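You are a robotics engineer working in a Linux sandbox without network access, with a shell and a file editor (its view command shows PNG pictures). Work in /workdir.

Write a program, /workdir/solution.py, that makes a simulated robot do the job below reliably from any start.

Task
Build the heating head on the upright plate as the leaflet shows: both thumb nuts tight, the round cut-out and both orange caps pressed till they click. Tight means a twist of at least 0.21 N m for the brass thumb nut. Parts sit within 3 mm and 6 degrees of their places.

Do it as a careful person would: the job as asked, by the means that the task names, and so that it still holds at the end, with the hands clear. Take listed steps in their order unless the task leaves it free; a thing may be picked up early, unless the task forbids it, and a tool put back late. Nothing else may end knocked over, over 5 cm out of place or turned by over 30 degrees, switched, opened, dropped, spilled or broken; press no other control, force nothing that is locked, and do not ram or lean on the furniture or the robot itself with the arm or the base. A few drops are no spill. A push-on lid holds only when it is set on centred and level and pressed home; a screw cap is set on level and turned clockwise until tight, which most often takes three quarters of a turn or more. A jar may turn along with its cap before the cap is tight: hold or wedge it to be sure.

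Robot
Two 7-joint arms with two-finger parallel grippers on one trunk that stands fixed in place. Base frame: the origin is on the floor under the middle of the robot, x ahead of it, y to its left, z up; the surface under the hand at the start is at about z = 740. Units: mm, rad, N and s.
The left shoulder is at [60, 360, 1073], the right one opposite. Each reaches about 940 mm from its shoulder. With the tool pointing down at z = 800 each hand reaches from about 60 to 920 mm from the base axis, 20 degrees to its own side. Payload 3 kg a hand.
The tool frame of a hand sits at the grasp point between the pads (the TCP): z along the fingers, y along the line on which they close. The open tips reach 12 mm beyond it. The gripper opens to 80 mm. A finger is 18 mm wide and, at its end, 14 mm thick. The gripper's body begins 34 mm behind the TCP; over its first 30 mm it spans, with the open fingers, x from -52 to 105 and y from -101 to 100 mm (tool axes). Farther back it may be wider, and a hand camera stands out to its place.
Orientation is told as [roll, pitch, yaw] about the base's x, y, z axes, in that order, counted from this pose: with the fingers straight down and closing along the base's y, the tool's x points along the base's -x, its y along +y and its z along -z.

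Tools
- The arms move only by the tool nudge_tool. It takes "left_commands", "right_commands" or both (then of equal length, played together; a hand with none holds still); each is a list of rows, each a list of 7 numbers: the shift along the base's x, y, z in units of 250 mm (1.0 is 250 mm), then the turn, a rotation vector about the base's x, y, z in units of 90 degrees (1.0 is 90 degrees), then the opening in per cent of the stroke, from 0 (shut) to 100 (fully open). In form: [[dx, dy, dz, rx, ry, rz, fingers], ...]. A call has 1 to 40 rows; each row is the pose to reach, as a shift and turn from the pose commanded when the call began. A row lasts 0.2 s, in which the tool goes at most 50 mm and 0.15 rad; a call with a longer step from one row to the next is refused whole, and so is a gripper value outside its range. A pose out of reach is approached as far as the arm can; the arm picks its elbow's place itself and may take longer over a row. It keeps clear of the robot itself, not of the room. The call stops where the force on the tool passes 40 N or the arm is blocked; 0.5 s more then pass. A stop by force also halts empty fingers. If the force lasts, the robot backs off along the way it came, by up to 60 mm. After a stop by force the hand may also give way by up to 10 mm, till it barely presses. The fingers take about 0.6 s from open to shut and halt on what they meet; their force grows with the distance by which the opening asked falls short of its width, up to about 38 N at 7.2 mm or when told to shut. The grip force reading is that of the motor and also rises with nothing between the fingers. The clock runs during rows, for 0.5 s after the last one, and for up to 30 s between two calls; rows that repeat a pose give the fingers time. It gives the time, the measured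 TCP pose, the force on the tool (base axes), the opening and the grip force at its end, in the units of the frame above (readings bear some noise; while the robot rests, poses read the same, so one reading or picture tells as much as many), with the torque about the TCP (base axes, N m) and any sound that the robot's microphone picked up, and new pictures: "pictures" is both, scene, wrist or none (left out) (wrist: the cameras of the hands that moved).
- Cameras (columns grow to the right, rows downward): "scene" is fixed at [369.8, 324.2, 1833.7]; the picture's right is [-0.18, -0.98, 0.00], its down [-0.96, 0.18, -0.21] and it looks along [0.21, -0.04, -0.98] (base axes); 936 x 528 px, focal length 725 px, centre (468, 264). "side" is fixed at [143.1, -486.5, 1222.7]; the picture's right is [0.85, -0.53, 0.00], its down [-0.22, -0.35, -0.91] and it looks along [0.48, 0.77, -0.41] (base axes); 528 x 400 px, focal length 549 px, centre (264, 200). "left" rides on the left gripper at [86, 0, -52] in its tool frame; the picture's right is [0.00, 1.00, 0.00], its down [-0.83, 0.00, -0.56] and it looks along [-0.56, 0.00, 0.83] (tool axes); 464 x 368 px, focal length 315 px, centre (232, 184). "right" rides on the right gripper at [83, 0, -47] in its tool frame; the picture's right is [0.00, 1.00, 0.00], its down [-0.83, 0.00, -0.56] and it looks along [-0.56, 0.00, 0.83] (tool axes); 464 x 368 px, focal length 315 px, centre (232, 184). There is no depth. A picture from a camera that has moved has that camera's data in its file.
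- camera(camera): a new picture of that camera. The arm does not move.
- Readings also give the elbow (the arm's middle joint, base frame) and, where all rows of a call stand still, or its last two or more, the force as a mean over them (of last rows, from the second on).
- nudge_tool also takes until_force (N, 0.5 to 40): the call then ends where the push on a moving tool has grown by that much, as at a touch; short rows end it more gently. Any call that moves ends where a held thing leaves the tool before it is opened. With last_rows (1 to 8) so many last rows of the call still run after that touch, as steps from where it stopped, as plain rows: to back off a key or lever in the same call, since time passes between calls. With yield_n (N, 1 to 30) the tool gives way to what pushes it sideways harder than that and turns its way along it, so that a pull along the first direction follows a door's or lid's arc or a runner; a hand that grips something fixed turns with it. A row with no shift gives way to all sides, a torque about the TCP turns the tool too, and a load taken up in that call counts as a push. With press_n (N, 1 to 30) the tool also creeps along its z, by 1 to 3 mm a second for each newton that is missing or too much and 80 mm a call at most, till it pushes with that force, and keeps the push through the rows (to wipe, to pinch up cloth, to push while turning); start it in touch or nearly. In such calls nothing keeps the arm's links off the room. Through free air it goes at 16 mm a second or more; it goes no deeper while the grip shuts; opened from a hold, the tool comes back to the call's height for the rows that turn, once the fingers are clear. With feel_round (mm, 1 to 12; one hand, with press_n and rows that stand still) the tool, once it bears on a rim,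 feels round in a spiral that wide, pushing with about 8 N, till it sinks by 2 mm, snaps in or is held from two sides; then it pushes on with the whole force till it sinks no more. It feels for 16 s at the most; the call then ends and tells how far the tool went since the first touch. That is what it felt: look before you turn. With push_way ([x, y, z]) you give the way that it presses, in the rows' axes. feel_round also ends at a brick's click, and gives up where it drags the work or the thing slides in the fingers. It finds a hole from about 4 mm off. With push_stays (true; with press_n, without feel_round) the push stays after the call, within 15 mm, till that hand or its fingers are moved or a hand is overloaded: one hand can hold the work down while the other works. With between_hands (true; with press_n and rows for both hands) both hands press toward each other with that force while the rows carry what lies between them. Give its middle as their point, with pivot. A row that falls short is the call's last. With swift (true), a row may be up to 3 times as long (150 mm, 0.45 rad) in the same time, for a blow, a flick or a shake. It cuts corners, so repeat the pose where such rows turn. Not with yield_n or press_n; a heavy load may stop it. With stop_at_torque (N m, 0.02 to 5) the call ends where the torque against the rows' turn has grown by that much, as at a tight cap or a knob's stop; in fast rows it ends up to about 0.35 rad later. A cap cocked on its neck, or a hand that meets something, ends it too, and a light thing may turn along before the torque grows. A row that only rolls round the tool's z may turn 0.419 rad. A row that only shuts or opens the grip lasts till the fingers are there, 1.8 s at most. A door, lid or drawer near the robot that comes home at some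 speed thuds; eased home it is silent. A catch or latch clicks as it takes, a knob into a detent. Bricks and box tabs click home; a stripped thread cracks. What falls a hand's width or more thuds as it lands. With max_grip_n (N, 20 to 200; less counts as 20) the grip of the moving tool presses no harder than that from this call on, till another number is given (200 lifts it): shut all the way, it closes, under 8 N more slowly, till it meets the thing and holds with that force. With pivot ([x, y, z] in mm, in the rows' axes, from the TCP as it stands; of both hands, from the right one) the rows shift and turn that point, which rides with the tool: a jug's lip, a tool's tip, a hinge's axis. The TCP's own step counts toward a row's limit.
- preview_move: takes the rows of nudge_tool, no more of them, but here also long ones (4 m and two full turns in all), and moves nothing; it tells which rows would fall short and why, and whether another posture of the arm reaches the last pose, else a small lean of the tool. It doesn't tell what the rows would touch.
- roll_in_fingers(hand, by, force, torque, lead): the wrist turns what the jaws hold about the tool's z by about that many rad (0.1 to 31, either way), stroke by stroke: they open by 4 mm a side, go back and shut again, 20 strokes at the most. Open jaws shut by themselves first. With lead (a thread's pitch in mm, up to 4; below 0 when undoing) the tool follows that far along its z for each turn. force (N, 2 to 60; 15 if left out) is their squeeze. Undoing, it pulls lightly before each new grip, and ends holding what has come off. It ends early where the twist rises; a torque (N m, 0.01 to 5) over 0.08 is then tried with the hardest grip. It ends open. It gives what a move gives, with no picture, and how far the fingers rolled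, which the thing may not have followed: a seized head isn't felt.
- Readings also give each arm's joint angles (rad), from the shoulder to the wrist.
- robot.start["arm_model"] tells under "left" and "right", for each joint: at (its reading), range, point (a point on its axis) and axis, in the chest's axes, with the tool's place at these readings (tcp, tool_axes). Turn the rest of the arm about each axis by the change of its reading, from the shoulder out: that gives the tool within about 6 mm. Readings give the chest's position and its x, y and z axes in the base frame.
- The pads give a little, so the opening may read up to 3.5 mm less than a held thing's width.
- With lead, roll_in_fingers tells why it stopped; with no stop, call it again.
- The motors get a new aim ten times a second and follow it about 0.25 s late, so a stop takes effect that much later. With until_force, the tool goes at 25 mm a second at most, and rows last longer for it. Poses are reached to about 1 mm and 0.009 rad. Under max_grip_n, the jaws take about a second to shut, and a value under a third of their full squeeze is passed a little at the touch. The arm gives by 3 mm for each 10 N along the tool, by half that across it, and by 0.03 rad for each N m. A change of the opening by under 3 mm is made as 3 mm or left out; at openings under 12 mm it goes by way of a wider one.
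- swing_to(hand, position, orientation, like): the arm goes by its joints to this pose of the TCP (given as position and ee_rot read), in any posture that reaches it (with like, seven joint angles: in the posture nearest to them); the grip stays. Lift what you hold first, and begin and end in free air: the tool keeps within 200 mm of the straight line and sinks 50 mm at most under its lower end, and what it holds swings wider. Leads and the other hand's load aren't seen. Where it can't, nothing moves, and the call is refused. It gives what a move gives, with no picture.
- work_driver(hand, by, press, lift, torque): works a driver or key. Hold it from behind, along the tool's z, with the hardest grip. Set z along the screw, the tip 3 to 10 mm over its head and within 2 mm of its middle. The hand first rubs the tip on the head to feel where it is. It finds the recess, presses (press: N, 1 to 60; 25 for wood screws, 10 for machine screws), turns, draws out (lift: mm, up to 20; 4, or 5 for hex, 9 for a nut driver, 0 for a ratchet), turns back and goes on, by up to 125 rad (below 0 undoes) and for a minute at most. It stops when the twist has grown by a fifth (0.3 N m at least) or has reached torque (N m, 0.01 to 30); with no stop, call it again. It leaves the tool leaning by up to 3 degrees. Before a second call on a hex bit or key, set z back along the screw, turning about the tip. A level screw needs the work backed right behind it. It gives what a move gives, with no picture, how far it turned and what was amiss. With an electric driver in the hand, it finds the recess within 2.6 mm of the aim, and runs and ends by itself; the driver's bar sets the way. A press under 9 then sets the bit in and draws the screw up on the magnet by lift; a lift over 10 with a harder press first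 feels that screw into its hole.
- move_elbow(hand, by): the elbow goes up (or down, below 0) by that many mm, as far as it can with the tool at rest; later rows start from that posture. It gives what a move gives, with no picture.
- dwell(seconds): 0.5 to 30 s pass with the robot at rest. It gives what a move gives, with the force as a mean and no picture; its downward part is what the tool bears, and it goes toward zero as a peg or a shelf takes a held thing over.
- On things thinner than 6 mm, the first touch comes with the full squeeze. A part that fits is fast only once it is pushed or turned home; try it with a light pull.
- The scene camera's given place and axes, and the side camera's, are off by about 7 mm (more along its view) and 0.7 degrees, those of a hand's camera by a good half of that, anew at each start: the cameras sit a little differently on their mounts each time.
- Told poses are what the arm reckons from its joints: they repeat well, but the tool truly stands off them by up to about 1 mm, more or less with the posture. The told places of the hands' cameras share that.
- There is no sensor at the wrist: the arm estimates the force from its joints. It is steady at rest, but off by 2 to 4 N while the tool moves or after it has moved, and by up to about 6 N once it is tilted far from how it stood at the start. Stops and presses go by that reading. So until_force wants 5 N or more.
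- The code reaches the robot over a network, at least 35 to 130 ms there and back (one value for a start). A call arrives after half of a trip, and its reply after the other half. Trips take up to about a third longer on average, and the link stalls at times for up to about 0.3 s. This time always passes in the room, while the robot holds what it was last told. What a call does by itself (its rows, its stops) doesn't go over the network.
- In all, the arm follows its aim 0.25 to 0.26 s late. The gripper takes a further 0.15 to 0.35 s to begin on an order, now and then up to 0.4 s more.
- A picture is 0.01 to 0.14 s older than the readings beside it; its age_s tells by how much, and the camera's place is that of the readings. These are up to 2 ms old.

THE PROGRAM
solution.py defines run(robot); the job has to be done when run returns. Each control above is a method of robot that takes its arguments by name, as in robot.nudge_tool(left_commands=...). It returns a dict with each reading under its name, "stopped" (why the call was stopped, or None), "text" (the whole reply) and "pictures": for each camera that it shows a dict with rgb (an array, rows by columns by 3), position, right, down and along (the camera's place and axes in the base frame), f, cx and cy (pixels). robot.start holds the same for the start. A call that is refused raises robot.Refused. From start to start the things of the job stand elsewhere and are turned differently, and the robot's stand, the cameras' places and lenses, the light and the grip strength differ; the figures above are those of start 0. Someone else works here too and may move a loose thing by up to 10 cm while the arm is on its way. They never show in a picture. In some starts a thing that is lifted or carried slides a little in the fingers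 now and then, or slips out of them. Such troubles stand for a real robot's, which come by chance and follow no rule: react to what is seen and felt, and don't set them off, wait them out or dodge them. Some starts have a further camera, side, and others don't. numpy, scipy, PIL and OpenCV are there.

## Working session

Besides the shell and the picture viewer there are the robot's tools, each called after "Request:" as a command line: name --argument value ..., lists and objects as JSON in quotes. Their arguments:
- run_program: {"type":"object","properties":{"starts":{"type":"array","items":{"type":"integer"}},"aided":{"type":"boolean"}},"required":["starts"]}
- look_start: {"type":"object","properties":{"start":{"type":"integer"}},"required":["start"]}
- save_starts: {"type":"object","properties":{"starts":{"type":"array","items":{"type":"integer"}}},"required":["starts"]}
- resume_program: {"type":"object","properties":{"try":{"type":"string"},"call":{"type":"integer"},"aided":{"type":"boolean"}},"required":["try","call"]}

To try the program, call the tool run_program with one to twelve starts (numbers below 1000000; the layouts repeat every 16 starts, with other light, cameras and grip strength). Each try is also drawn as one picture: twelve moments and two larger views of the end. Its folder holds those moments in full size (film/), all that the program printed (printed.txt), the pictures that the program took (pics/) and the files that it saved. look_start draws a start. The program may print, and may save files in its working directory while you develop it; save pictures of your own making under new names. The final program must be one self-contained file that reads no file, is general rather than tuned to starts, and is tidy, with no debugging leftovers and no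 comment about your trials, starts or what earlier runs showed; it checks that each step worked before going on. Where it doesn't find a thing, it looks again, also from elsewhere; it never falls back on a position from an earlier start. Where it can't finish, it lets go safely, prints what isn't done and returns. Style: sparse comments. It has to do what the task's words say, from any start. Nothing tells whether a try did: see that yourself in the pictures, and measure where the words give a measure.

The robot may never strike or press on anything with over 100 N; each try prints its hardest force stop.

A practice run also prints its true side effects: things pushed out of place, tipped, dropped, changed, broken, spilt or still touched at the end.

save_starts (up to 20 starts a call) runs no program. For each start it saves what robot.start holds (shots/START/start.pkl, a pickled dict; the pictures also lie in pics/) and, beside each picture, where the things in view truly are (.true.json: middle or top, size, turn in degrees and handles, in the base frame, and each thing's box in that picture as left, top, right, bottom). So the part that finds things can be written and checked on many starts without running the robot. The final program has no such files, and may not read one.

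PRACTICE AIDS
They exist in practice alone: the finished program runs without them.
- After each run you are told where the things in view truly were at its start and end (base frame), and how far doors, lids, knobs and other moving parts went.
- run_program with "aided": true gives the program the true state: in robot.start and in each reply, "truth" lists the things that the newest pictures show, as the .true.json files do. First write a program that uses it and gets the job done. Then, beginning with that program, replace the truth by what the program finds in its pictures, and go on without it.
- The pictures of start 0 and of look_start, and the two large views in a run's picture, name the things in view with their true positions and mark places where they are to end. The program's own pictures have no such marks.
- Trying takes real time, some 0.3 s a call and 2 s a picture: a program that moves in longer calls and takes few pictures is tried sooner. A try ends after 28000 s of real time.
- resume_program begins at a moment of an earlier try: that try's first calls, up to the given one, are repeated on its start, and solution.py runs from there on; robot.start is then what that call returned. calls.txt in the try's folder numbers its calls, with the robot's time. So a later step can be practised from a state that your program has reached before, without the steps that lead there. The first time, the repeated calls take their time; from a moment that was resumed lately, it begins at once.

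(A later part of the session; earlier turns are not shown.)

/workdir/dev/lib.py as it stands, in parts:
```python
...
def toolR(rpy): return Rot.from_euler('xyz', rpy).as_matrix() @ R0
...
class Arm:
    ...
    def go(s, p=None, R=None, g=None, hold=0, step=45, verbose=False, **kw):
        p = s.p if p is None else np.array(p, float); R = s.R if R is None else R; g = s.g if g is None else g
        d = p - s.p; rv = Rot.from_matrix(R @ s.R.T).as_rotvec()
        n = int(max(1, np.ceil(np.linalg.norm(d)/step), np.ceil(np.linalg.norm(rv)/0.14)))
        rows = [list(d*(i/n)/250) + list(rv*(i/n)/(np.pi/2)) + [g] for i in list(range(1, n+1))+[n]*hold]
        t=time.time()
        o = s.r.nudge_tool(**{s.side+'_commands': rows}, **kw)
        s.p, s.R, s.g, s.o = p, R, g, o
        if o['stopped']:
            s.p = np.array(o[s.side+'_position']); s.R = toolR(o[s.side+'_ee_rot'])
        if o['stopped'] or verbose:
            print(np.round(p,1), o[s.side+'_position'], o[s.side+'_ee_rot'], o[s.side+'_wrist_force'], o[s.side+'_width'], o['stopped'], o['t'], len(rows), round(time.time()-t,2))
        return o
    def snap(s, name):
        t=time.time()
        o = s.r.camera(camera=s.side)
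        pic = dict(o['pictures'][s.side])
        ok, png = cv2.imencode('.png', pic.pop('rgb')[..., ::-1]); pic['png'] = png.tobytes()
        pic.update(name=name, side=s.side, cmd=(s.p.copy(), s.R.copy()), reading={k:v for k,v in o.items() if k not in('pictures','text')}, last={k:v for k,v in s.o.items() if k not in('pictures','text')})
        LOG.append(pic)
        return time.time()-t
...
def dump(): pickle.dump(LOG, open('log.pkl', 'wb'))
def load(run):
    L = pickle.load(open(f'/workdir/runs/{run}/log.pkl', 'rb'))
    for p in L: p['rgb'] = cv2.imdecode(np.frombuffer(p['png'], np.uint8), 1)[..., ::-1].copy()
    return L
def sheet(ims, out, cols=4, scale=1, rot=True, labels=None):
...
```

View /workdir/v/a.png

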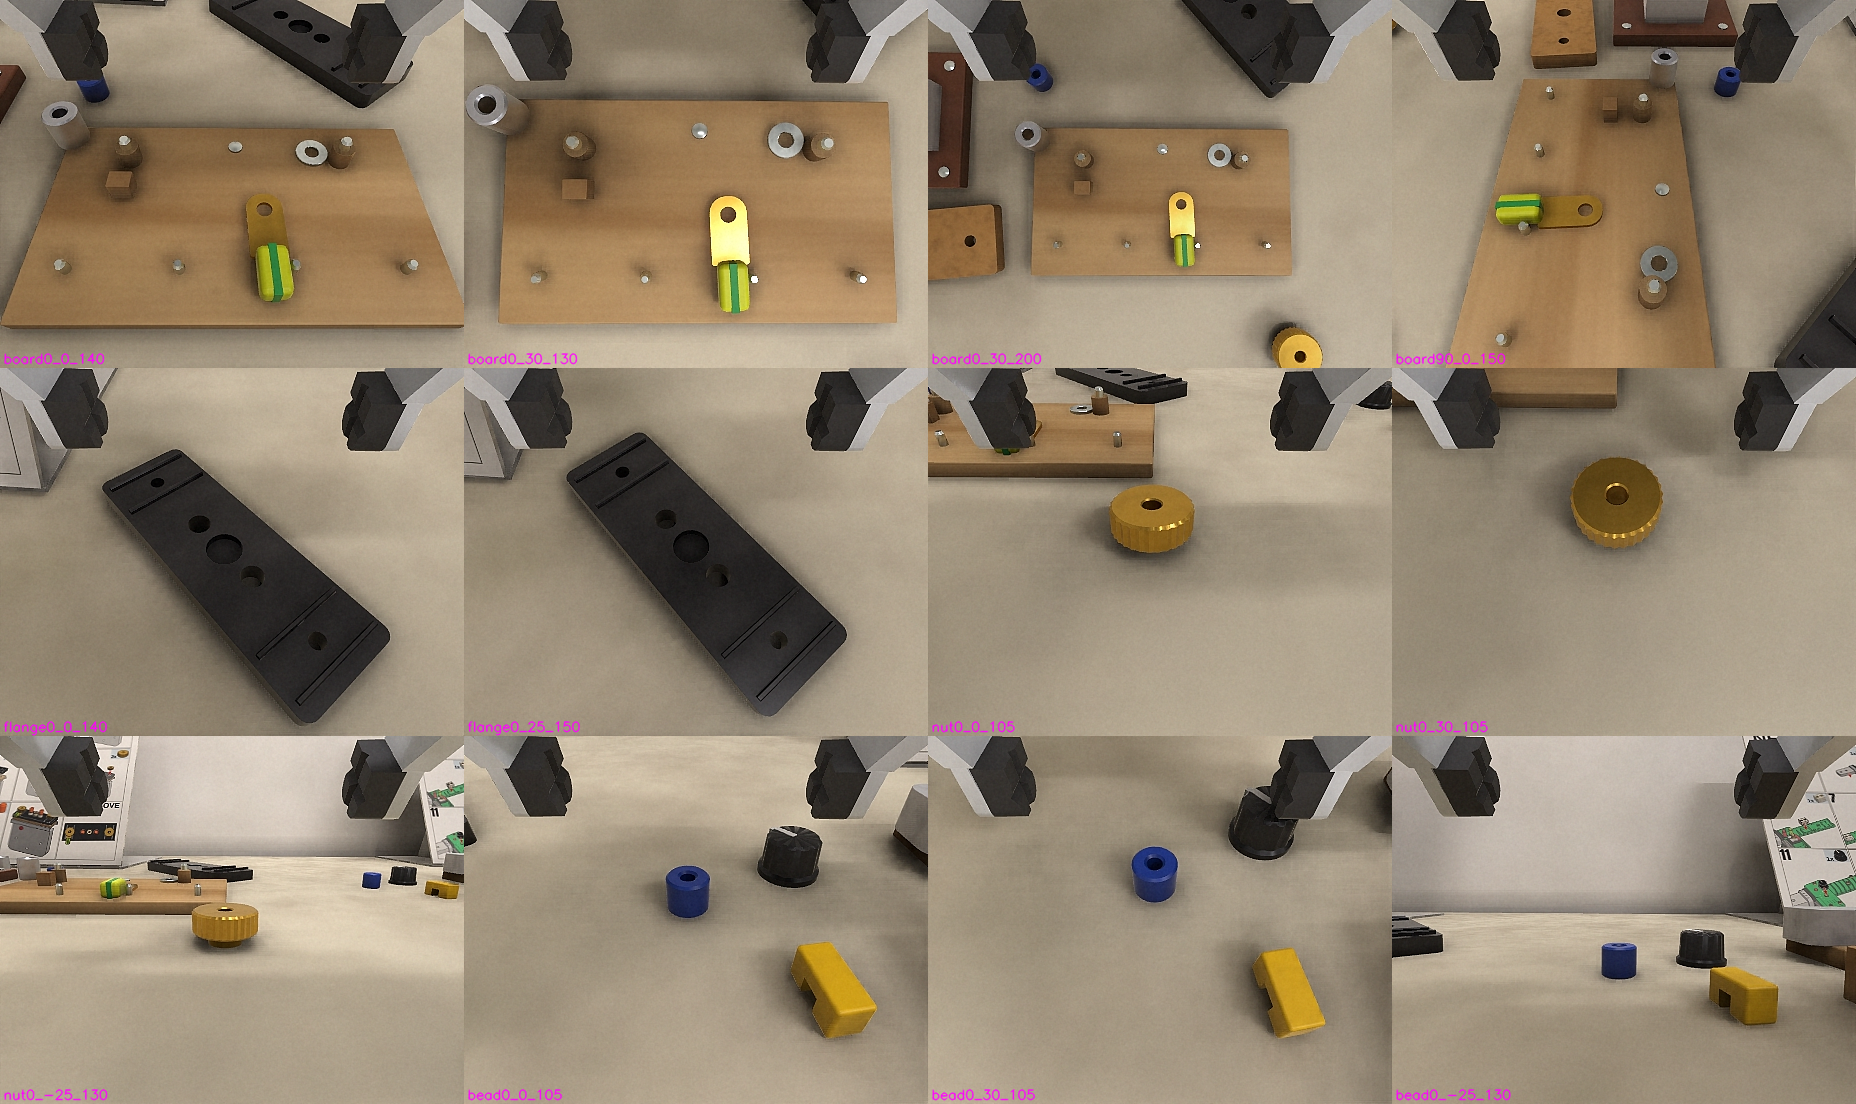

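View /workdir/v/b.png

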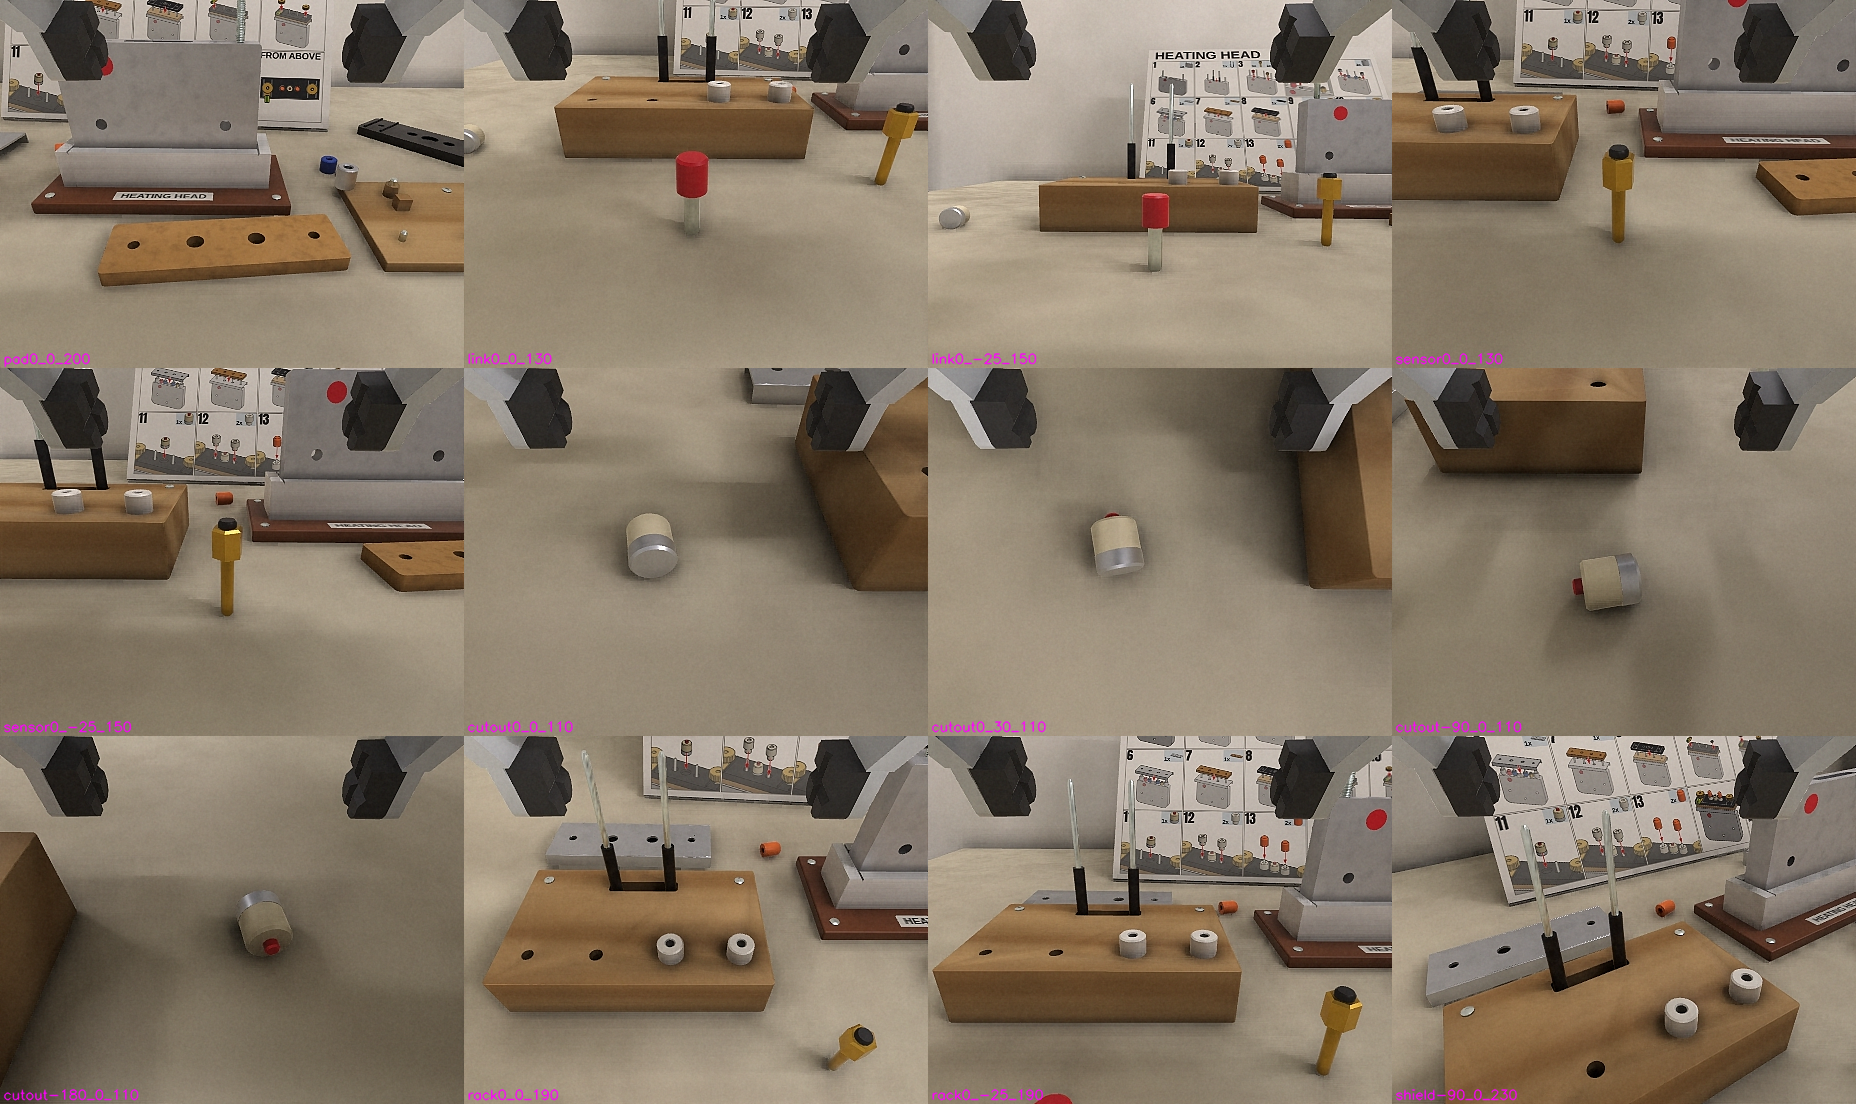

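```bash
cd /workdir; python3 - <<'EOF'
import sys; sys.path.insert(0,'dev')
from lib import *
L=load('005_start0')
for p in L:
    l=p['last']; pc,Rc=p['cmd']
    Rcam=np.array([p['right'],p['down'],p['along']]).T
    Rm=toolR(l['left_ee_rot']); 
    e=Rot.from_matrix(Rm@Rc.T).as_rotvec()
    print(p['name'].ljust(20),np.round(np.array(l['left_position'])-pc,1),np.round(e,3),np.round(Rm.T@(p['position']-l['left_position']),1), l['left_wrist_force'],np.round(l['left_joint angles'],2))
sheet([p['rgb'] for p in L[7:19]],'v/a.png',labels=[p['name'] for p in L[7:]])
EOF
```

```text
fing100              [-0.2 -0.2  0. ] [0. 0. 0.] [ 86.2  -0.  -50.4] [0.0, -2.0, -0.5] [ 0.02 -0.28  0.01  2.72  0.    0.7   0.02]
fing80               [-0.2 -0.2  0. ] [0. 0. 0.] [ 86.2  -0.  -50.4] [-0.1, -1.9, -0.4] [ 0.02 -0.28  0.01  2.72  0.    0.7   0.02]
fing60               [-0.2 -0.2  0. ] [0. 0. 0.] [ 86.2  -0.  -50.4] [-0.1, -1.9, -0.3] [ 0.02 -0.28  0.01  2.72  0.    0.7   0.02]
fing40               [-0.2 -0.2  0. ] [0. 0. 0.] [ 86.2  -0.  -50.4] [-0.1, -2.0, -0.3] [ 0.02 -0.28  0.01  2.72  0.    0.7   0.02]
fing20               [-0.2 -0.2  0. ] [0. 0. 0.] [ 86.2  -0.  -50.4] [0.0, -2.0, -0.4] [ 0.02 -0.28  0.01  2.72  0.    0.7   0.02]
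fing10               [-0.2 -0.2  0. ] [0. 0. 0.] [ 86.2  -0.  -50.4] [0.0, -2.0, -0.4] [ 0.02 -0.28  0.01  2.72  0.    0.7   0.02]
fing0                [-0.2 -0.2  0. ] [0. 0. 0.] [ 86.2  -0.  -50.4] [0.0, -1.9, -0.4] [ 0.02 -0.28  0.01  2.72  0.    0.7   0.02]
plate0_0_200         [-0.3 -0.2  0.3] [0.    0.    0.002] [ 86.1   0.2 -50.2] [-0.6, -0.8, -0.4] [ 0.06  0.15  0.06  2.19 -0.01  0.8   0.13]
plate0_0_170         [-0.4  0.6  0.3] [0.    0.    0.002] [ 86.3  -0.1 -50.4] [-0.8, -0.8, -0.7] [ 0.06  0.23  0.06  2.14 -0.02  0.77  0.13]
plate0_25_180        [-0.1  0.2  0.1] [-0.002 -0.003  0.001] [ 85.5  -0.  -50.7] [0.0, -1.7, -0.7] [0.05 0.57 0.06 1.56 0.01 1.45 0.1 ]
plate0_-20_200       [-0.1  0.   0.1] [-0.004  0.004  0.003] [ 86.6  -0.3 -50.5] [-0.1, -0.6, -1.0] [ 0.08  0.    0.04  2.57 -0.17  0.23  0.27]
plate45_0_190        [ 0.4 -0.2  0.3] [ 0.001  0.002 -0.002] [ 86.5  -0.5 -50.5] [-0.6, -1.0, -0.2] [ 0.11  0.2   0.03  2.14 -0.01  0.8   0.93]
plate90_0_210        [0.2 0.2 0. ] [ 0.     0.002 -0.004] [ 86.4  -0.3 -50.3] [0.0, -0.8, -0.3] [ 0.2   0.22 -0.03  2.07  0.01  0.86  1.73]
plate90_25_200       [ 0.1 -0.3  0.2] [-0.002 -0.006  0.003] [ 85.7  -0.4 -50.5] [0.3, 0.5, 0.0] [-0.03  0.23  0.    2.09  0.56  0.92  1.17]
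plate-45_0_190       [0.  0.1 0.2] [-0.001  0.004 -0.002] [ 85.9   0.1 -50.4] [0.0, -0.9, -1.4] [-0.06  0.19  0.16  2.15 -0.04  0.8  -0.67]
plate-90_0_210       [0.1 0.5 0. ] [0.004 0.003 0.002] [ 86.3   0.4 -50.3] [-0.3, -1.5, -0.7] [-0.15  0.2   0.22  2.09 -0.06  0.85 -1.47]
plate-90_25_200      [0.2 0.7 0.4] [ 0.004 -0.001  0.003] [ 85.8   0.2 -50.8] [-0.7, -1.6, 0.5] [ 0.09  0.3   0.19  1.98 -0.55  1.07 -0.98]
plate-135_0_200      [0.1 0.1 0.3] [-0.003 -0.003  0.001] [ 86.6   0.4 -50.5] [0.4, -0.4, -0.1] [-0.22  0.27  0.32  2.03 -0.11  0.85 -2.2 ]
plate-180_0_190      [0.2 0.2 0.1] [-0.002 -0.002 -0.004] [ 86.5   0.2 -50.3] [-0.6, -0.5, -1.8] [-0.29  0.31  0.42  2.02 -0.16  0.84 -2.92]
plate-180_30_190     [0.3 0.3 0. ] [ 0.002 -0.    -0.003] [ 86.3   0.3 -50.7] [-1.0, -0.8, -0.6] [-0.19  0.09  0.2   2.51 -0.77  0.03 -2.37]
board0_0_140         [-0.  -0.2 -0.1] [ 0.     0.    -0.002] [ 86.2   0.1 -50.3] [0.0, -0.6, -0.2] [ 0.34  0.62  0.12  1.9  -0.12  0.63  0.54]
board0_30_130        [-0.5 -0.1  0.3] [-0.003  0.001 -0.002] [ 85.   -0.3 -51. ] [-0.8, -1.3, 0.0] [0.26 1.04 0.2  1.16 0.03 1.44 0.39]
board0_30_200        [0.1 0.7 0.1] [-0.003  0.001  0.   ] [ 85.5  -0.1 -50.6] [-0.5, -0.8, 0.7] [0.25 0.9  0.21 1.22 0.04 1.52 0.4 ]
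board90_0_150        [ 0.  -0.3 -0. ] [-0.005  0.001 -0.004] [ 86.3  -0.7 -50.5] [-0.1, -1.1, -1.3] [ 0.58  0.58 -0.12  1.94  0.12  0.63  1.95]
flange0_0_140        [-0.3  0.2 -0.1] [ 0.    -0.002  0.   ] [ 85.6  -0.2 -50.8] [0.4, -1.0, -0.2] [ 0.39  1.03  0.09  1.13 -0.1   0.98  0.49]
flange0_25_150       [-16.6   1.1  -0.5] [ 0.002 -0.273 -0.001] [ 85.9   0.  -50.6] [-1.2, -0.9, -0.2] [ 0.39  1.32  0.12  0.56 -0.05  1.41  0.44]
nut0_0_105           [-16.7   0.3  -0.4] [ 0.004 -0.274  0.001] [ 86.3   0.4 -50.6] [-0.1, 0.1, -0.3] [ 0.77  0.58 -0.11  2.16 -0.53  0.23  1.18]
nut0_30_105          [-16.4   1.1   0. ] [-0.004 -0.271 -0.002] [ 85.7   0.  -50.2] [0.4, -0.9, 0.2] [ 0.33  0.75  0.32  1.82 -0.1   0.8   0.67]
nut0_-25_130         [-17.    0.1  -0.2] [ 0.    -0.269  0.   ] [ 87.3   0.3 -50.4] [0.0, -0.8, 0.2] [ 1.8   0.9  -1.07  2.33 -0.85 -0.19  1.97]
bead0_0_105          [-16.8   0.6  -0.9] [ 0.    -0.272  0.   ] [ 86.3   0.  -50.8] [-0.3, -1.1, -0.2] [ 0.88  1.06 -0.24  1.25  0.03  0.64  0.76]
bead0_30_105         [-22.4   1.3   6.3] [-0.003 -0.456 -0.002] [ 85.9   0.3 -50.8] [0.3, -1.4, -0.3] [ 0.69  1.45 -0.08  0.45  0.12  1.3   0.64]
bead0_-25_130        [-22.3   1.3   7. ] [-0.004 -0.451 -0.005] [ 87.4   0.3 -50.3] [0.4, -1.1, -0.8] [ 1.51  1.16 -0.89  1.71 -0.27  0.06  1.49]
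pad0_0_200           [-21.8   1.4   6.3] [-0.002 -0.455  0.001] [ 87.   -0.2 -50.5] [-1.1, -0.6, -0.4] [ 2.18 -0.35 -2.12  2.52 -1.71  0.28  1.61]
link0_0_130          [-21.9   1.7   6.3] [ 0.    -0.459  0.   ] [ 86.5  -0.3 -50.8] [-0.7, -1.1, -0.3] [ 2.42 -0.3  -2.7   2.44  2.24  0.02 -2.56]
link0_-25_150        [-22.3   1.6   5.9] [-0.002 -0.456  0.   ] [ 87.5  -0.3 -51.2] [0.0, -0.8, -0.1] [ 2.13 -0.13 -2.66  2.76  2.5   0.64 -3.  ]
sensor0_0_130        [-22.    1.5   6.5] [-0.005 -0.454  0.001] [ 86.6  -0.3 -50.5] [-0.6, -0.6, -0.6] [ 2.2  -0.5  -2.18  2.66  0.85 -0.46 -1.02]
sensor0_-25_150      [ 9.5  1.2 -1.2] [-0.002 -0.124  0.001] [ 86.7  -0.  -50.1] [-0.6, -1.2, -1.2] [ 2.38 -0.42 -2.5   2.8   0.23 -0.57 -0.46]
cutout0_0_110        [ 9.9  1.5 -2.2] [-0.003 -0.126 -0.002] [ 86.   -0.2 -50.5] [-0.9, -0.5, 0.5] [ 1.7  -0.97 -2.21  1.96 -1.12  0.71  0.13]
cutout0_30_110       [10.   2.3 -0.9] [-0.008 -0.126  0.004] [ 85.5  -0.1 -50.5] [-1.3, 2.9, 2.2] [ 2.05 -1.1  -2.3   1.48 -0.91  1.38  0.01]
cutout-90_0_110      [ 9.7  1.5 -1.9] [-0.124  0.    -0.001] [ 86.2   0.5 -50.7] [-0.5, -0.8, -1.1] [ 1.55 -1.15 -2.01  1.97 -1.16  1.   -1.44]
cutout-180_0_110     [ 9.9  1.  -2.1] [ 0.003  0.126 -0.001] [ 86.7  -0.1 -50.7] [-1.2, -0.5, 0.1] [ 1.49 -1.26 -1.9   1.95 -1.37  1.28 -2.94]
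rack0_0_190          [ 9.4  2.4 -1.7] [-0.    -0.122 -0.002] [ 86.1  -0.3 -50.6] [-0.2, -1.0, -0.9] [ 1.63 -0.58 -1.94  2.35 -0.9   0.64  0.34]
rack0_-25_190        [10.2  1.5 -1.5] [-0.    -0.122 -0.002] [ 86.9  -0.1 -50.4] [-1.2, -0.1, -0.8] [ 1.61 -0.52 -2.16  2.43 -2.12  0.08  1.39]
shield-90_0_230      [-136.6  -68.7   -2.4] [-0.348 -0.308  1.059] [ 86.9  -0.  -50.7] [-0.4, -0.7, -0.2] [ 2.44 -0.55 -2.86  1.83 -2.79 -0.49  1.87]
shield-180_30_220    [-125.6  -53.9   -3.9] [-1.001  0.308  1.348] [ 86.8  -0.2 -50.4] [0.2, -0.5, -1.1] [ 2.11 -0.64 -2.55  1.92 -2.76 -0.49  0.71]
```

View /workdir/v/a.png

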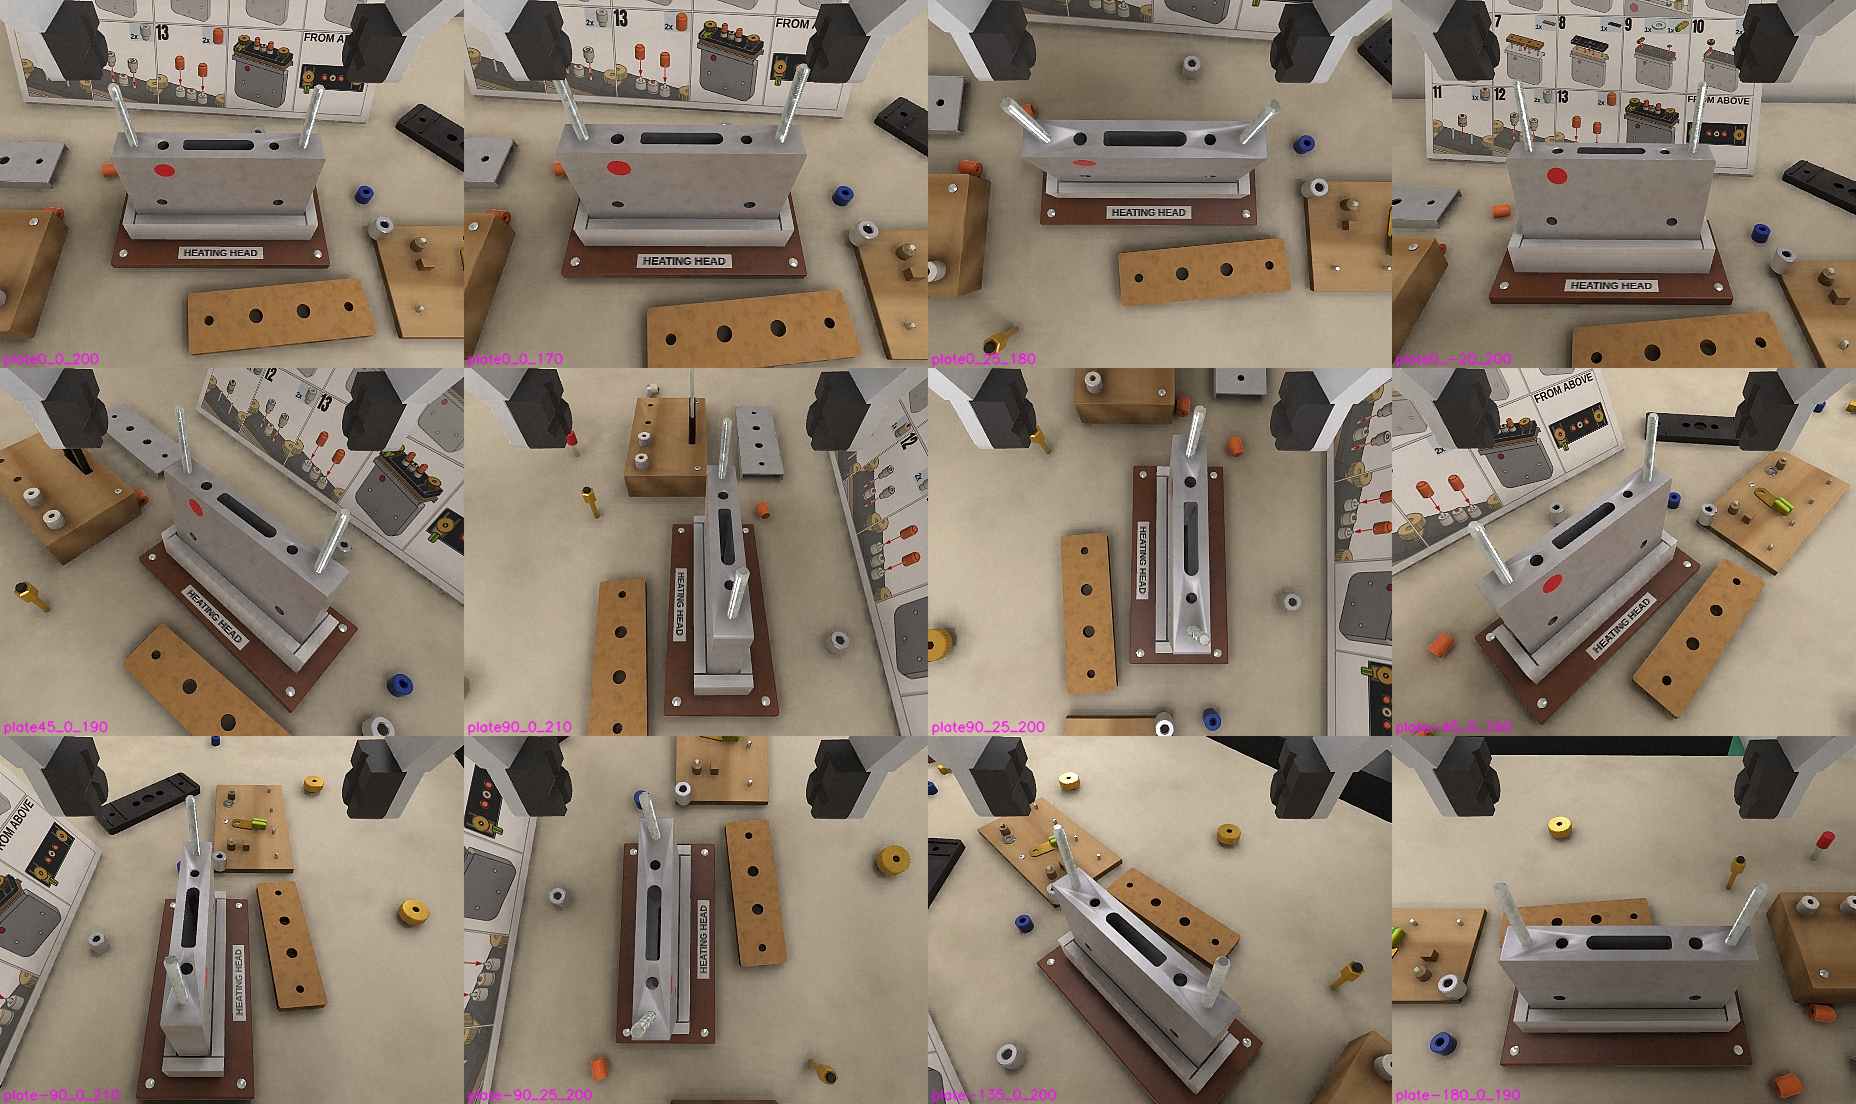

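```bash
cd /workdir; python3 - <<'EOF'
s=open('dev/lib.py').read()
s=s.replace("""        if o['stopped']:
            s.p =""","""        if o['stopped'] or np.linalg.norm(o[s.side+'_position']-p)>2.5 or Rot.from_matrix(toolR(o[s.side+'_ee_rot'])@R.T).magnitude()>.02:
            print('  resync', np.round(p), o[s.side+'_position'], o['text'][:150].split('\\nt:')[0] if not o['text'].startswith('t:') else '')
            s.p =""")
s=s.replace("reading={k:v for k,v in o.items() if k not in('pictures','text')}","reading={k:v for k,v in o.items() if k not in('pictures','text')}")
open('dev/lib.py','w').write(s)
EOF
cat > solution.py <<'EOF'
import sys; sys.path.insert(0,'/workdir/dev')
from lib import *
def run(robot):
    t0=time.time()
    L = Arm(robot, 'left'); Rr = Arm(robot,'right')
    Rr.go([350,-400,1100])
    for x,y,yaw,tilt in ((400,350,0,10),(400,50,0,10),(620,-20,0,10),(760,130,0,10),(640,270,0,10),(790,380,0,5),(660,520,0,10),(740,700,0,10),(450,700,0,10),
                         (600,720,-90,0),(720,500,-90,0),(500,450,-90,0),(720,330,90,0),(500,250,60,0)):
        R=Rot.from_euler('z',np.radians(yaw)).as_matrix()@toolR([0,np.radians(tilt),0])
        if yaw==90: L.go(None,toolR([0,0,0]))
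        L.go([x,y,970],R); L.snap(f's{x}_{y}_{yaw}')
    dump(); print(time.time()-t0, L.o['t'])
EOF
(for i in $(seq 1 12); do sleep 10; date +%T; top -bn1 | head -12 | tail -6 | cut -c1-90; done > /tmp/top.txt 2>&1 &)
```

```text
(no output)
```

Request:
run_program --starts '[1,3,6,8,9,10]'

```text
start 1: the program ran to its end; ended at 37 s after 30 calls; force stops 0; side effects: none; picture: runs/006_start1/film.png
truly, at the start (base frame, mm): hairpin heating element middle [682.0, 575.0, 804.0], turned -90.0 degrees; brass heat sensor middle [817.0, 524.0, 763.0], turned -62.0 degrees; red thermal link middle [671.0, 338.0, 768.0], turned -91.0 degrees; blue ceramic bead middle [661.0, 128.0, 754.0], turned 41.0 degrees; steel spacer middle [625.0, -43.0, 749.0], turned 22.0 degrees; white ceramic bush middle [624.0, 553.0, 775.0], turned -90.0 degrees; blue ceramic bead middle [530.0, 327.0, 746.0], turned 107.0 degrees; steel spacer middle [604.0, 265.0, 749.0], turned 174.0 degrees; white ceramic bush middle [624.0, 513.0, 775.0], turned -90.0 degrees; steel heat shield middle [702.0, 817.0, 746.0], turned 163.0 degrees; brown insulating pad middle [789.0, 195.0, 745.0], turned 176.0 degrees; black flange middle [829.0, 54.0, 746.0], turned -6.0 degrees; yellow earth tag middle [668.0, 160.0, 753.0], turned -88.0 degrees; steel washer middle [689.0, 85.0, 749.0], turned -79.0 degrees; brass thumb nut middle [829.0, 274.0, 747.0], turned -84.0 degrees; orange terminal cap middle [516.0, 582.0, 746.0], turned 54.0 degrees
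truly, at the end (base frame, mm): hairpin heating element middle [682.0, 575.0, 804.0], turned -90.0 degrees; brass heat sensor middle [817.0, 524.0, 763.0], turned -62.0 degrees; red thermal link middle [671.0, 338.0, 768.0], turned -91.0 degrees; blue ceramic bead middle [661.0, 128.0, 754.0], turned 41.0 degrees; steel spacer middle [625.0, -43.0, 749.0], turned 22.0 degrees; white ceramic bush middle [624.0, 553.0, 775.0], turned -90.0 degrees; blue ceramic bead middle [530.0, 327.0, 746.0], turned 107.0 degrees; steel spacer middle [604.0, 265.0, 749.0], turned 174.0 degrees; white ceramic bush middle [624.0, 513.0, 775.0], turned -90.0 degrees; steel heat shield middle [702.0, 817.0, 746.0], turned 163.0 degrees; brown insulating pad middle [789.0, 195.0, 745.0], turned 176.0 degrees; black flange middle [829.0, 54.0, 746.0], turned -6.0 degrees; yellow earth tag middle [668.0, 160.0, 753.0], turned -88.0 degrees; brass thumb nut middle [829.0, 274.0, 747.0], turned -84.0 degrees; orange terminal cap middle [516.0, 582.0, 746.0], turned 54.0 degrees; brass thumb nut middle [481.0, 100.0, 747.0], turned 138.0 degrees
44.38574290275574 37.4

start 3: the program ran to its end; ended at 39 s after 30 calls; force stops 0; side effects: none; picture: runs/006_start3/film.png
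truly, at the start (base frame, mm): hairpin heating element middle [582.0, 475.0, 804.0], turned -90.0 degrees; brass heat sensor middle [458.0, 307.0, 763.0], turned 140.0 degrees; red thermal link middle [741.0, 524.0, 758.0], turned 176.0 degrees; blue ceramic bead middle [752.0, 387.0, 746.0], turned -148.0 degrees; steel spacer middle [442.0, -28.0, 749.0], turned -60.0 degrees; white ceramic bush middle [524.0, 453.0, 775.0], turned -90.0 degrees; blue ceramic bead middle [739.0, 141.0, 746.0], turned -36.0 degrees; steel spacer middle [536.0, -128.0, 749.0], turned 2.0 degrees; white ceramic bush middle [524.0, 413.0, 775.0], turned -90.0 degrees; steel heat shield middle [715.0, 301.0, 746.0], turned -77.0 degrees; brown insulating pad middle [418.0, 169.0, 745.0], turned 72.0 degrees; black flange middle [707.0, 0.0, 746.0], turned 137.0 degrees; yellow earth tag middle [562.0, 33.0, 753.0], turned -96.0 degrees; steel washer middle [586.0, -14.0, 749.0], turned -107.0 degrees; brass thumb nut middle [476.0, -139.0, 747.0], turned 2.0 degrees; orange terminal cap middle [595.0, 672.0, 746.0], turned -84.0 degrees
truly, at the end (base frame, mm): hairpin heating element middle [582.0, 475.0, 804.0], turned -90.0 degrees; brass heat sensor middle [458.0, 307.0, 763.0], turned 140.0 degrees; red thermal link middle [741.0, 524.0, 758.0], turned 176.0 degrees; blue ceramic bead middle [752.0, 387.0, 746.0], turned -148.0 degrees; steel spacer middle [442.0, -28.0, 749.0], turned -60.0 degrees; white ceramic bush middle [524.0, 453.0, 775.0], turned -90.0 degrees; blue ceramic bead middle [739.0, 141.0, 746.0], turned -36.0 degrees; steel spacer middle [536.0, -128.0, 749.0], turned 2.0 degrees; white ceramic bush middle [524.0, 413.0, 775.0], turned -90.0 degrees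; steel heat shield middle [715.0, 301.0, 746.0], turned -77.0 degrees; brown insulating pad middle [418.0, 169.0, 745.0], turned 72.0 degrees; black flange middle [707.0, 0.0, 746.0], turned 137.0 degrees; yellow earth tag middle [562.0, 33.0, 753.0], turned -96.0 degrees; steel washer middle [586.0, -14.0, 749.0], turned -107.0 degrees; brass thumb nut middle [476.0, -139.0, 747.0], turned 2.0 degrees; orange terminal cap middle [595.0, 672.0, 746.0], turned -84.0 degrees
47.451937198638916 38.7

start 6: the program ran to its end; ended at 36 s after 30 calls; force stops 0; side effects: none; picture: runs/006_start6/film.png
truly, at the start (base frame, mm): hairpin heating element middle [582.0, 675.0, 804.0], turned -90.0 degrees; brass heat sensor middle [510.0, 578.0, 763.0], turned -166.0 degrees; red thermal link middle [470.0, 552.0, 758.0], turned -128.0 degrees; blue ceramic bead middle [636.0, 591.0, 746.0], turned 65.0 degrees; steel spacer middle [382.0, 215.0, 749.0], turned -137.0 degrees; white ceramic bush middle [524.0, 653.0, 775.0], turned -90.0 degrees; blue ceramic bead middle [688.0, 501.0, 746.0], turned 135.0 degrees; steel spacer middle [463.0, 159.0, 749.0], turned -81.0 degrees; white ceramic bush middle [524.0, 613.0, 775.0], turned -90.0 degrees; steel heat shield middle [641.0, 892.0, 746.0], turned 99.0 degrees; brown insulating pad middle [407.0, 404.0, 745.0], turned -12.0 degrees; black flange middle [727.0, 289.0, 746.0], turned 108.0 degrees; yellow earth tag middle [552.0, 263.0, 757.0], turned -95.0 degrees; steel washer middle [546.0, 187.0, 749.0], turned -115.0 degrees; brass thumb nut middle [632.0, 106.0, 747.0], turned 81.0 degrees; orange terminal cap middle [745.0, 689.0, 746.0], turned -85.0 degrees
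truly, at the end (base frame, mm): hairpin heating element middle [582.0, 675.0, 804.0], turned -90.0 degrees; brass heat sensor middle [510.0, 578.0, 763.0], turned -166.0 degrees; red thermal link middle [470.0, 552.0, 758.0], turned -128.0 degrees; blue ceramic bead middle [636.0, 591.0, 746.0], turned 65.0 degrees; steel spacer middle [382.0, 215.0, 749.0], turned -137.0 degrees; white ceramic bush middle [524.0, 653.0, 775.0], turned -90.0 degrees; blue ceramic bead middle [688.0, 501.0, 746.0], turned 135.0 degrees; steel spacer middle [463.0, 159.0, 749.0], turned -81.0 degrees; white ceramic bush middle [524.0, 613.0, 775.0], turned -90.0 degrees; steel heat shield middle [641.0, 892.0, 746.0], turned 99.0 degrees; brown insulating pad middle [407.0, 404.0, 745.0], turned -12.0 degrees; black flange middle [727.0, 289.0, 746.0], turned 108.0 degrees; yellow earth tag middle [552.0, 263.0, 757.0], turned -95.0 degrees; steel washer middle [546.0, 187.0, 749.0], turned -115.0 degrees; brass thumb nut middle [632.0, 106.0, 747.0], turned 81.0 degrees; brass thumb nut middle [506.0, 37.0, 747.0], turned -89.0 degrees
42.61629796028137 36.0

start 8: the program ran to its end; ended at 37 s after 30 calls; force stops 0; side effects: none; picture: runs/006_start8/film.png
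truly, at the start (base frame, mm): hairpin heating element middle [682.0, 625.0, 804.0], turned -90.0 degrees; brass heat sensor middle [756.0, 632.0, 763.0], turned -5.0 degrees; red thermal link middle [667.0, 813.0, 758.0], turned -1.0 degrees; blue ceramic bead middle [767.0, 544.0, 746.0], turned 69.0 degrees; steel spacer middle [699.0, -4.0, 749.0], turned 136.0 degrees; white ceramic bush middle [624.0, 603.0, 775.0], turned -90.0 degrees; blue ceramic bead middle [610.0, 290.0, 746.0], turned 75.0 degrees; steel spacer middle [613.0, 362.0, 749.0], turned -124.0 degrees; white ceramic bush middle [624.0, 563.0, 775.0], turned -90.0 degrees; steel heat shield middle [493.0, 673.0, 746.0], turned -92.0 degrees; brown insulating pad middle [530.0, 410.0, 745.0], turned 100.0 degrees; black flange middle [804.0, 413.0, 746.0], turned 91.0 degrees; yellow earth tag middle [646.0, 217.0, 760.0], turned -75.0 degrees; steel washer middle [666.0, 139.0, 749.0], turned -101.0 degrees; brass thumb nut middle [864.0, 123.0, 747.0], turned 71.0 degrees; orange terminal cap middle [787.0, 593.0, 746.0], turned 81.0 degrees
truly, at the end (base frame, mm): hairpin heating element middle [682.0, 625.0, 804.0], turned -90.0 degrees; brass heat sensor middle [756.0, 632.0, 763.0], turned -5.0 degrees; red thermal link middle [667.0, 813.0, 758.0], turned -1.0 degrees; blue ceramic bead middle [767.0, 544.0, 746.0], turned 69.0 degrees; steel spacer middle [699.0, -4.0, 749.0], turned 136.0 degrees; white ceramic bush middle [624.0, 603.0, 775.0], turned -90.0 degrees; blue ceramic bead middle [610.0, 290.0, 746.0], turned 75.0 degrees; steel spacer middle [613.0, 362.0, 749.0], turned -124.0 degrees; white ceramic bush middle [624.0, 563.0, 775.0], turned -90.0 degrees; steel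 heat shield middle [493.0, 673.0, 746.0], turned -92.0 degrees; brown insulating pad middle [530.0, 410.0, 745.0], turned 100.0 degrees; black flange middle [804.0, 413.0, 746.0], turned 91.0 degrees; yellow earth tag middle [646.0, 217.0, 760.0], turned -75.0 degrees; steel washer middle [666.0, 139.0, 749.0], turned -101.0 degrees; brass thumb nut middle [864.0, 123.0, 747.0], turned 71.0 degrees; orange terminal cap middle [787.0, 593.0, 746.0], turned 81.0 degrees
44.755621671676636 36.7

start 9: the program ran to its end; ended at 40 s after 30 calls; force stops 0; side effects: none; picture: runs/006_start9/film.png
truly, at the start (base frame, mm): hairpin heating element middle [582.0, 575.0, 804.0], turned -90.0 degrees; brass heat sensor middle [640.0, 601.0, 763.0], turned 21.0 degrees; red thermal link middle [450.0, 579.0, 758.0], turned 37.0 degrees; blue ceramic bead middle [543.0, 133.0, 754.0], turned 159.0 degrees; steel spacer middle [404.0, 214.0, 749.0], turned 159.0 degrees; white ceramic bush middle [524.0, 553.0, 775.0], turned -90.0 degrees; blue ceramic bead middle [449.0, 200.0, 746.0], turned 35.0 degrees; steel spacer middle [648.0, 317.0, 759.0], turned 175.0 degrees; white ceramic bush middle [524.0, 513.0, 775.0], turned -90.0 degrees; steel heat shield middle [723.0, 705.0, 746.0], turned 115.0 degrees; brown insulating pad middle [371.0, 384.0, 745.0], turned 173.0 degrees; black flange middle [693.0, 31.0, 746.0], turned -161.0 degrees; yellow earth tag middle [550.0, 174.0, 761.0], turned -84.0 degrees; steel washer middle [583.0, 104.0, 749.0], turned -107.0 degrees; brass thumb nut middle [474.0, 308.0, 747.0], turned 74.0 degrees; orange terminal cap middle [379.0, 510.0, 746.0], turned -12.0 degrees
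truly, at the end (base frame, mm): hairpin heating element middle [582.0, 575.0, 804.0], turned -90.0 degrees; brass heat sensor middle [640.0, 601.0, 763.0], turned 21.0 degrees; red thermal link middle [450.0, 579.0, 758.0], turned 37.0 degrees; blue ceramic bead middle [543.0, 133.0, 754.0], turned 159.0 degrees; steel spacer middle [404.0, 214.0, 749.0], turned 159.0 degrees; white ceramic bush middle [524.0, 553.0, 775.0], turned -90.0 degrees; blue ceramic bead middle [449.0, 200.0, 746.0], turned 35.0 degrees; white ceramic bush middle [524.0, 513.0, 775.0], turned -90.0 degrees; steel heat shield middle [723.0, 705.0, 746.0], turned 115.0 degrees; brown insulating pad middle [371.0, 384.0, 745.0], turned 173.0 degrees; black flange middle [693.0, 31.0, 746.0], turned -161.0 degrees; yellow earth tag middle [550.0, 174.0, 761.0], turned -84.0 degrees; steel washer middle [583.0, 104.0, 749.0], turned -107.0 degrees; brass thumb nut middle [474.0, 308.0, 747.0], turned 74.0 degrees; orange terminal cap middle [379.0, 510.0, 746.0], turned -12.0 degrees; brass thumb nut middle [304.0, 158.0, 747.0], turned -119.0 degrees
49.07252073287964 40.1

start 10: the program ran to its end; ended at 42 s after 30 calls; force stops 0; side effects: none; picture: runs/006_start10/film.png
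truly, at the start (base frame, mm): hairpin heating element middle [582.0, 575.0, 804.0], turned -90.0 degrees; brass heat sensor middle [551.0, 413.0, 763.0], turned 148.0 degrees; red thermal link middle [581.0, 455.0, 758.0], turned 41.0 degrees; blue ceramic bead middle [737.0, 0.0, 746.0], turned 163.0 degrees; steel spacer middle [521.0, 311.0, 749.0], turned -62.0 degrees; white ceramic bush middle [524.0, 553.0, 775.0], turned -90.0 degrees; blue ceramic bead middle [476.0, 336.0, 746.0], turned 13.0 degrees; steel spacer middle [542.0, 2.0, 749.0], turned 74.0 degrees; white ceramic bush middle [524.0, 513.0, 775.0], turned -90.0 degrees; steel heat shield middle [684.0, 534.0, 746.0], turned -79.0 degrees; brown insulating pad middle [359.0, 285.0, 745.0], turned -27.0 degrees; black flange middle [412.0, 89.0, 746.0], turned -11.0 degrees; yellow earth tag middle [551.0, 171.0, 762.0], turned -87.0 degrees; steel washer middle [558.0, 117.0, 749.0], turned -105.0 degrees; brass thumb nut middle [720.0, 53.0, 747.0], turned 131.0 degrees; orange terminal cap middle [476.0, 532.0, 746.0], turned 122.0 degrees
truly, at the end (base frame, mm): hairpin heating element middle [582.0, 575.0, 804.0], turned -90.0 degrees; brass heat sensor middle [551.0, 413.0, 763.0], turned 148.0 degrees; red thermal link middle [581.0, 455.0, 758.0], turned 41.0 degrees; blue ceramic bead middle [737.0, 0.0, 746.0], turned 163.0 degrees; steel spacer middle [521.0, 311.0, 749.0], turned -62.0 degrees; white ceramic bush middle [524.0, 553.0, 775.0], turned -90.0 degrees; blue ceramic bead middle [476.0, 336.0, 746.0], turned 13.0 degrees; steel spacer middle [542.0, 2.0, 749.0], turned 74.0 degrees; white ceramic bush middle [524.0, 513.0, 775.0], turned -90.0 degrees; steel heat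 shield middle [684.0, 534.0, 746.0], turned -79.0 degrees; brown insulating pad middle [359.0, 285.0, 745.0], turned -27.0 degrees; black flange middle [412.0, 89.0, 746.0], turned -11.0 degrees; yellow earth tag middle [551.0, 171.0, 762.0], turned -87.0 degrees; steel washer middle [558.0, 117.0, 749.0], turned -105.0 degrees; brass thumb nut middle [720.0, 53.0, 747.0], turned 131.0 degrees; orange terminal cap middle [476.0, 532.0, 746.0], turned 122.0 degrees
50.09420347213745 42.3
```

```bash
cd /workdir; cat > dev/ba.py <<'EOF'
import sys,glob,json; sys.path.insert(0,'/workdir/dev')
from lib import *
from scipy.optimize import least_squares
def pose(p): return np.array(p['position'],float), Rot.from_matrix(np.array([p['right'],p['down'],p['along']]).T).as_matrix()
def corr(P,R,e): return P+R@e[:3], R@Rot.from_rotvec(e[3:6]/100).as_matrix()
def matches(L):
    sift=cv2.SIFT_create(contrastThreshold=0.02); F=[]
    for p in L:
        m=np.full((368,464),255,np.uint8); m[255:,:140]=0; m[255:,320:]=0
        g=cv2.cvtColor(p['rgb'],cv2.COLOR_RGB2GRAY)
        k,d=sift.detectAndCompute(g,m); F.append((np.array([q.pt for q in k])-0.25,d))
    bf=cv2.BFMatcher(); M=[]
    for i in range(len(L)):
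        for j in range(i):
            if F[i][1] is None or F[j][1] is None or len(F[j][1])<3: continue
            if np.linalg.norm(np.array(L[i]['position'])-L[j]['position'])<20: continue
            mm=[a for a,b in bf.knnMatch(F[i][1],F[j][1],k=2) if a.distance<.65*b.distance]
            M+= [(i,j,*F[i][0][a.queryIdx],*F[j][0][a.trainIdx]) for a in mm]
    return np.array(M)
def solve(L,M,free=(0,1,2,3,4,5),verbose=True,x0=None):
    PR=[pose(p) for p in L]; I=M[:,0].astype(int); J=M[:,1].astype(int)
    def res(x,sel):
        e=np.zeros(10) if x0 is None else np.array(x0,float); e[list(free)]=x
        C=[corr(P,R,e) for P,R in PR]; P=np.array([c[0] for c in C]); R=np.array([c[1] for c in C])
        f=314.7+e[6]
        def ray(uv,k):
            q=(uv-[231.5+e[8],183.5+e[9]])/f; q=q*(1+e[7]*(q**2).sum(1,keepdims=True))
            d=np.einsum('nij,nj->ni',R[k],np.c_[q,np.ones(len(q))]); return d/np.linalg.norm(d,axis=1,keepdims=True)
        a=ray(M[sel,2:4],I[sel]); b=ray(M[sel,4:6],J[sel]); t=P[I[sel]]-P[J[sel]]; t/=np.linalg.norm(t,axis=1,keepdims=True)
        na=np.cross(t,a); nb=np.cross(t,b)
        return f*(na*b).sum(1)/np.sqrt((na**2).sum(1)+(nb**2).sum(1))
    x=np.zeros(len(free)); al=np.ones(len(M),bool)
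    for th in (15,6,3,2):
        sel=np.abs(res(x,al))<th
        r=least_squares(res,x,args=(sel,),loss='soft_l1',f_scale=.4); x=r.x
    if verbose: print(sel.sum(),len(M),np.round(x,3),'med',np.median(np.abs(r.fun)).round(3), 'sd',np.round(np.sqrt(np.diag(np.linalg.inv(r.jac.T@r.jac)))*.4,3))
    return x
def loadpics(run,cam='left'):
    out=[]
    for f in sorted(glob.glob(f'/workdir/runs/{run}/pics/*_{cam}.png')):
        p=json.load(open(f[:-4]+'.json')); p['rgb']=cv2.imread(f)[...,::-1].copy(); p['name']=f[-12:]; out.append(p)
    return out
if __name__=='__main__':
    L=load('005_start0')[7:]+loadpics('002_start0')+loadpics('003_start0')[1:13]
    M=matches(L)
    solve(L,M); solve(L,M,(0,1,2,3,4,5,6,7)); solve(L,M,tuple(range(10)))
    for s in (1,3,6,8,9,10):
        L=load(f'006_start{s}'); solve(L,matches(L))
EOF
python3 dev/ba.py
```

```text
12330 21583 [-0.823 -2.724 -2.485 -0.005 -1.001 -0.526] med 0.309 sd [0.033 0.052 0.051 0.009 0.009 0.006]
12397 21583 [-0.701 -3.128 -3.918 -0.138 -1.036 -0.531  2.26   0.004] med 0.323 sd [0.033 0.054 0.094 0.011 0.009 0.006 0.112 0.001]
12421 21583 [-6.180e-01 -3.288e+00 -3.714e+00  6.700e-02 -7.750e-01 -5.330e-01
  1.992e+00  2.000e-03  1.008e+00 -8.700e-01] med 0.323 sd [0.033 0.056 0.097 0.03  0.022 0.005 0.12  0.001 0.075 0.109]
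251 695 [ -0.996  10.577 -10.019   0.731   0.025   0.424] med 0.226 sd [0.566 0.96  1.326 0.093 0.137 0.046]
374 997 [-0.988 -0.709 -3.592  0.648 -0.5   -0.263] med 0.244 sd [0.257 0.61  0.788 0.079 0.077 0.034]
309 858 [-0.574  1.103  3.459  0.056  0.545  0.169] med 0.294 sd [0.27  0.68  0.882 0.09  0.082 0.043]
365 999 [-0.182 -1.127 -8.965 -0.073 -0.47  -0.279] med 0.303 sd [0.373 0.797 1.072 0.088 0.095 0.04 ]
235 720 [-1.111  0.708 -9.131 -0.307  0.884  0.535] med 0.277 sd [0.319 0.888 1.074 0.107 0.098 0.044]
352 799 [ -0.587   3.651 -10.079  -0.891   0.13   -0.478] med 0.222 sd [0.204 0.584 0.741 0.075 0.065 0.031]
```

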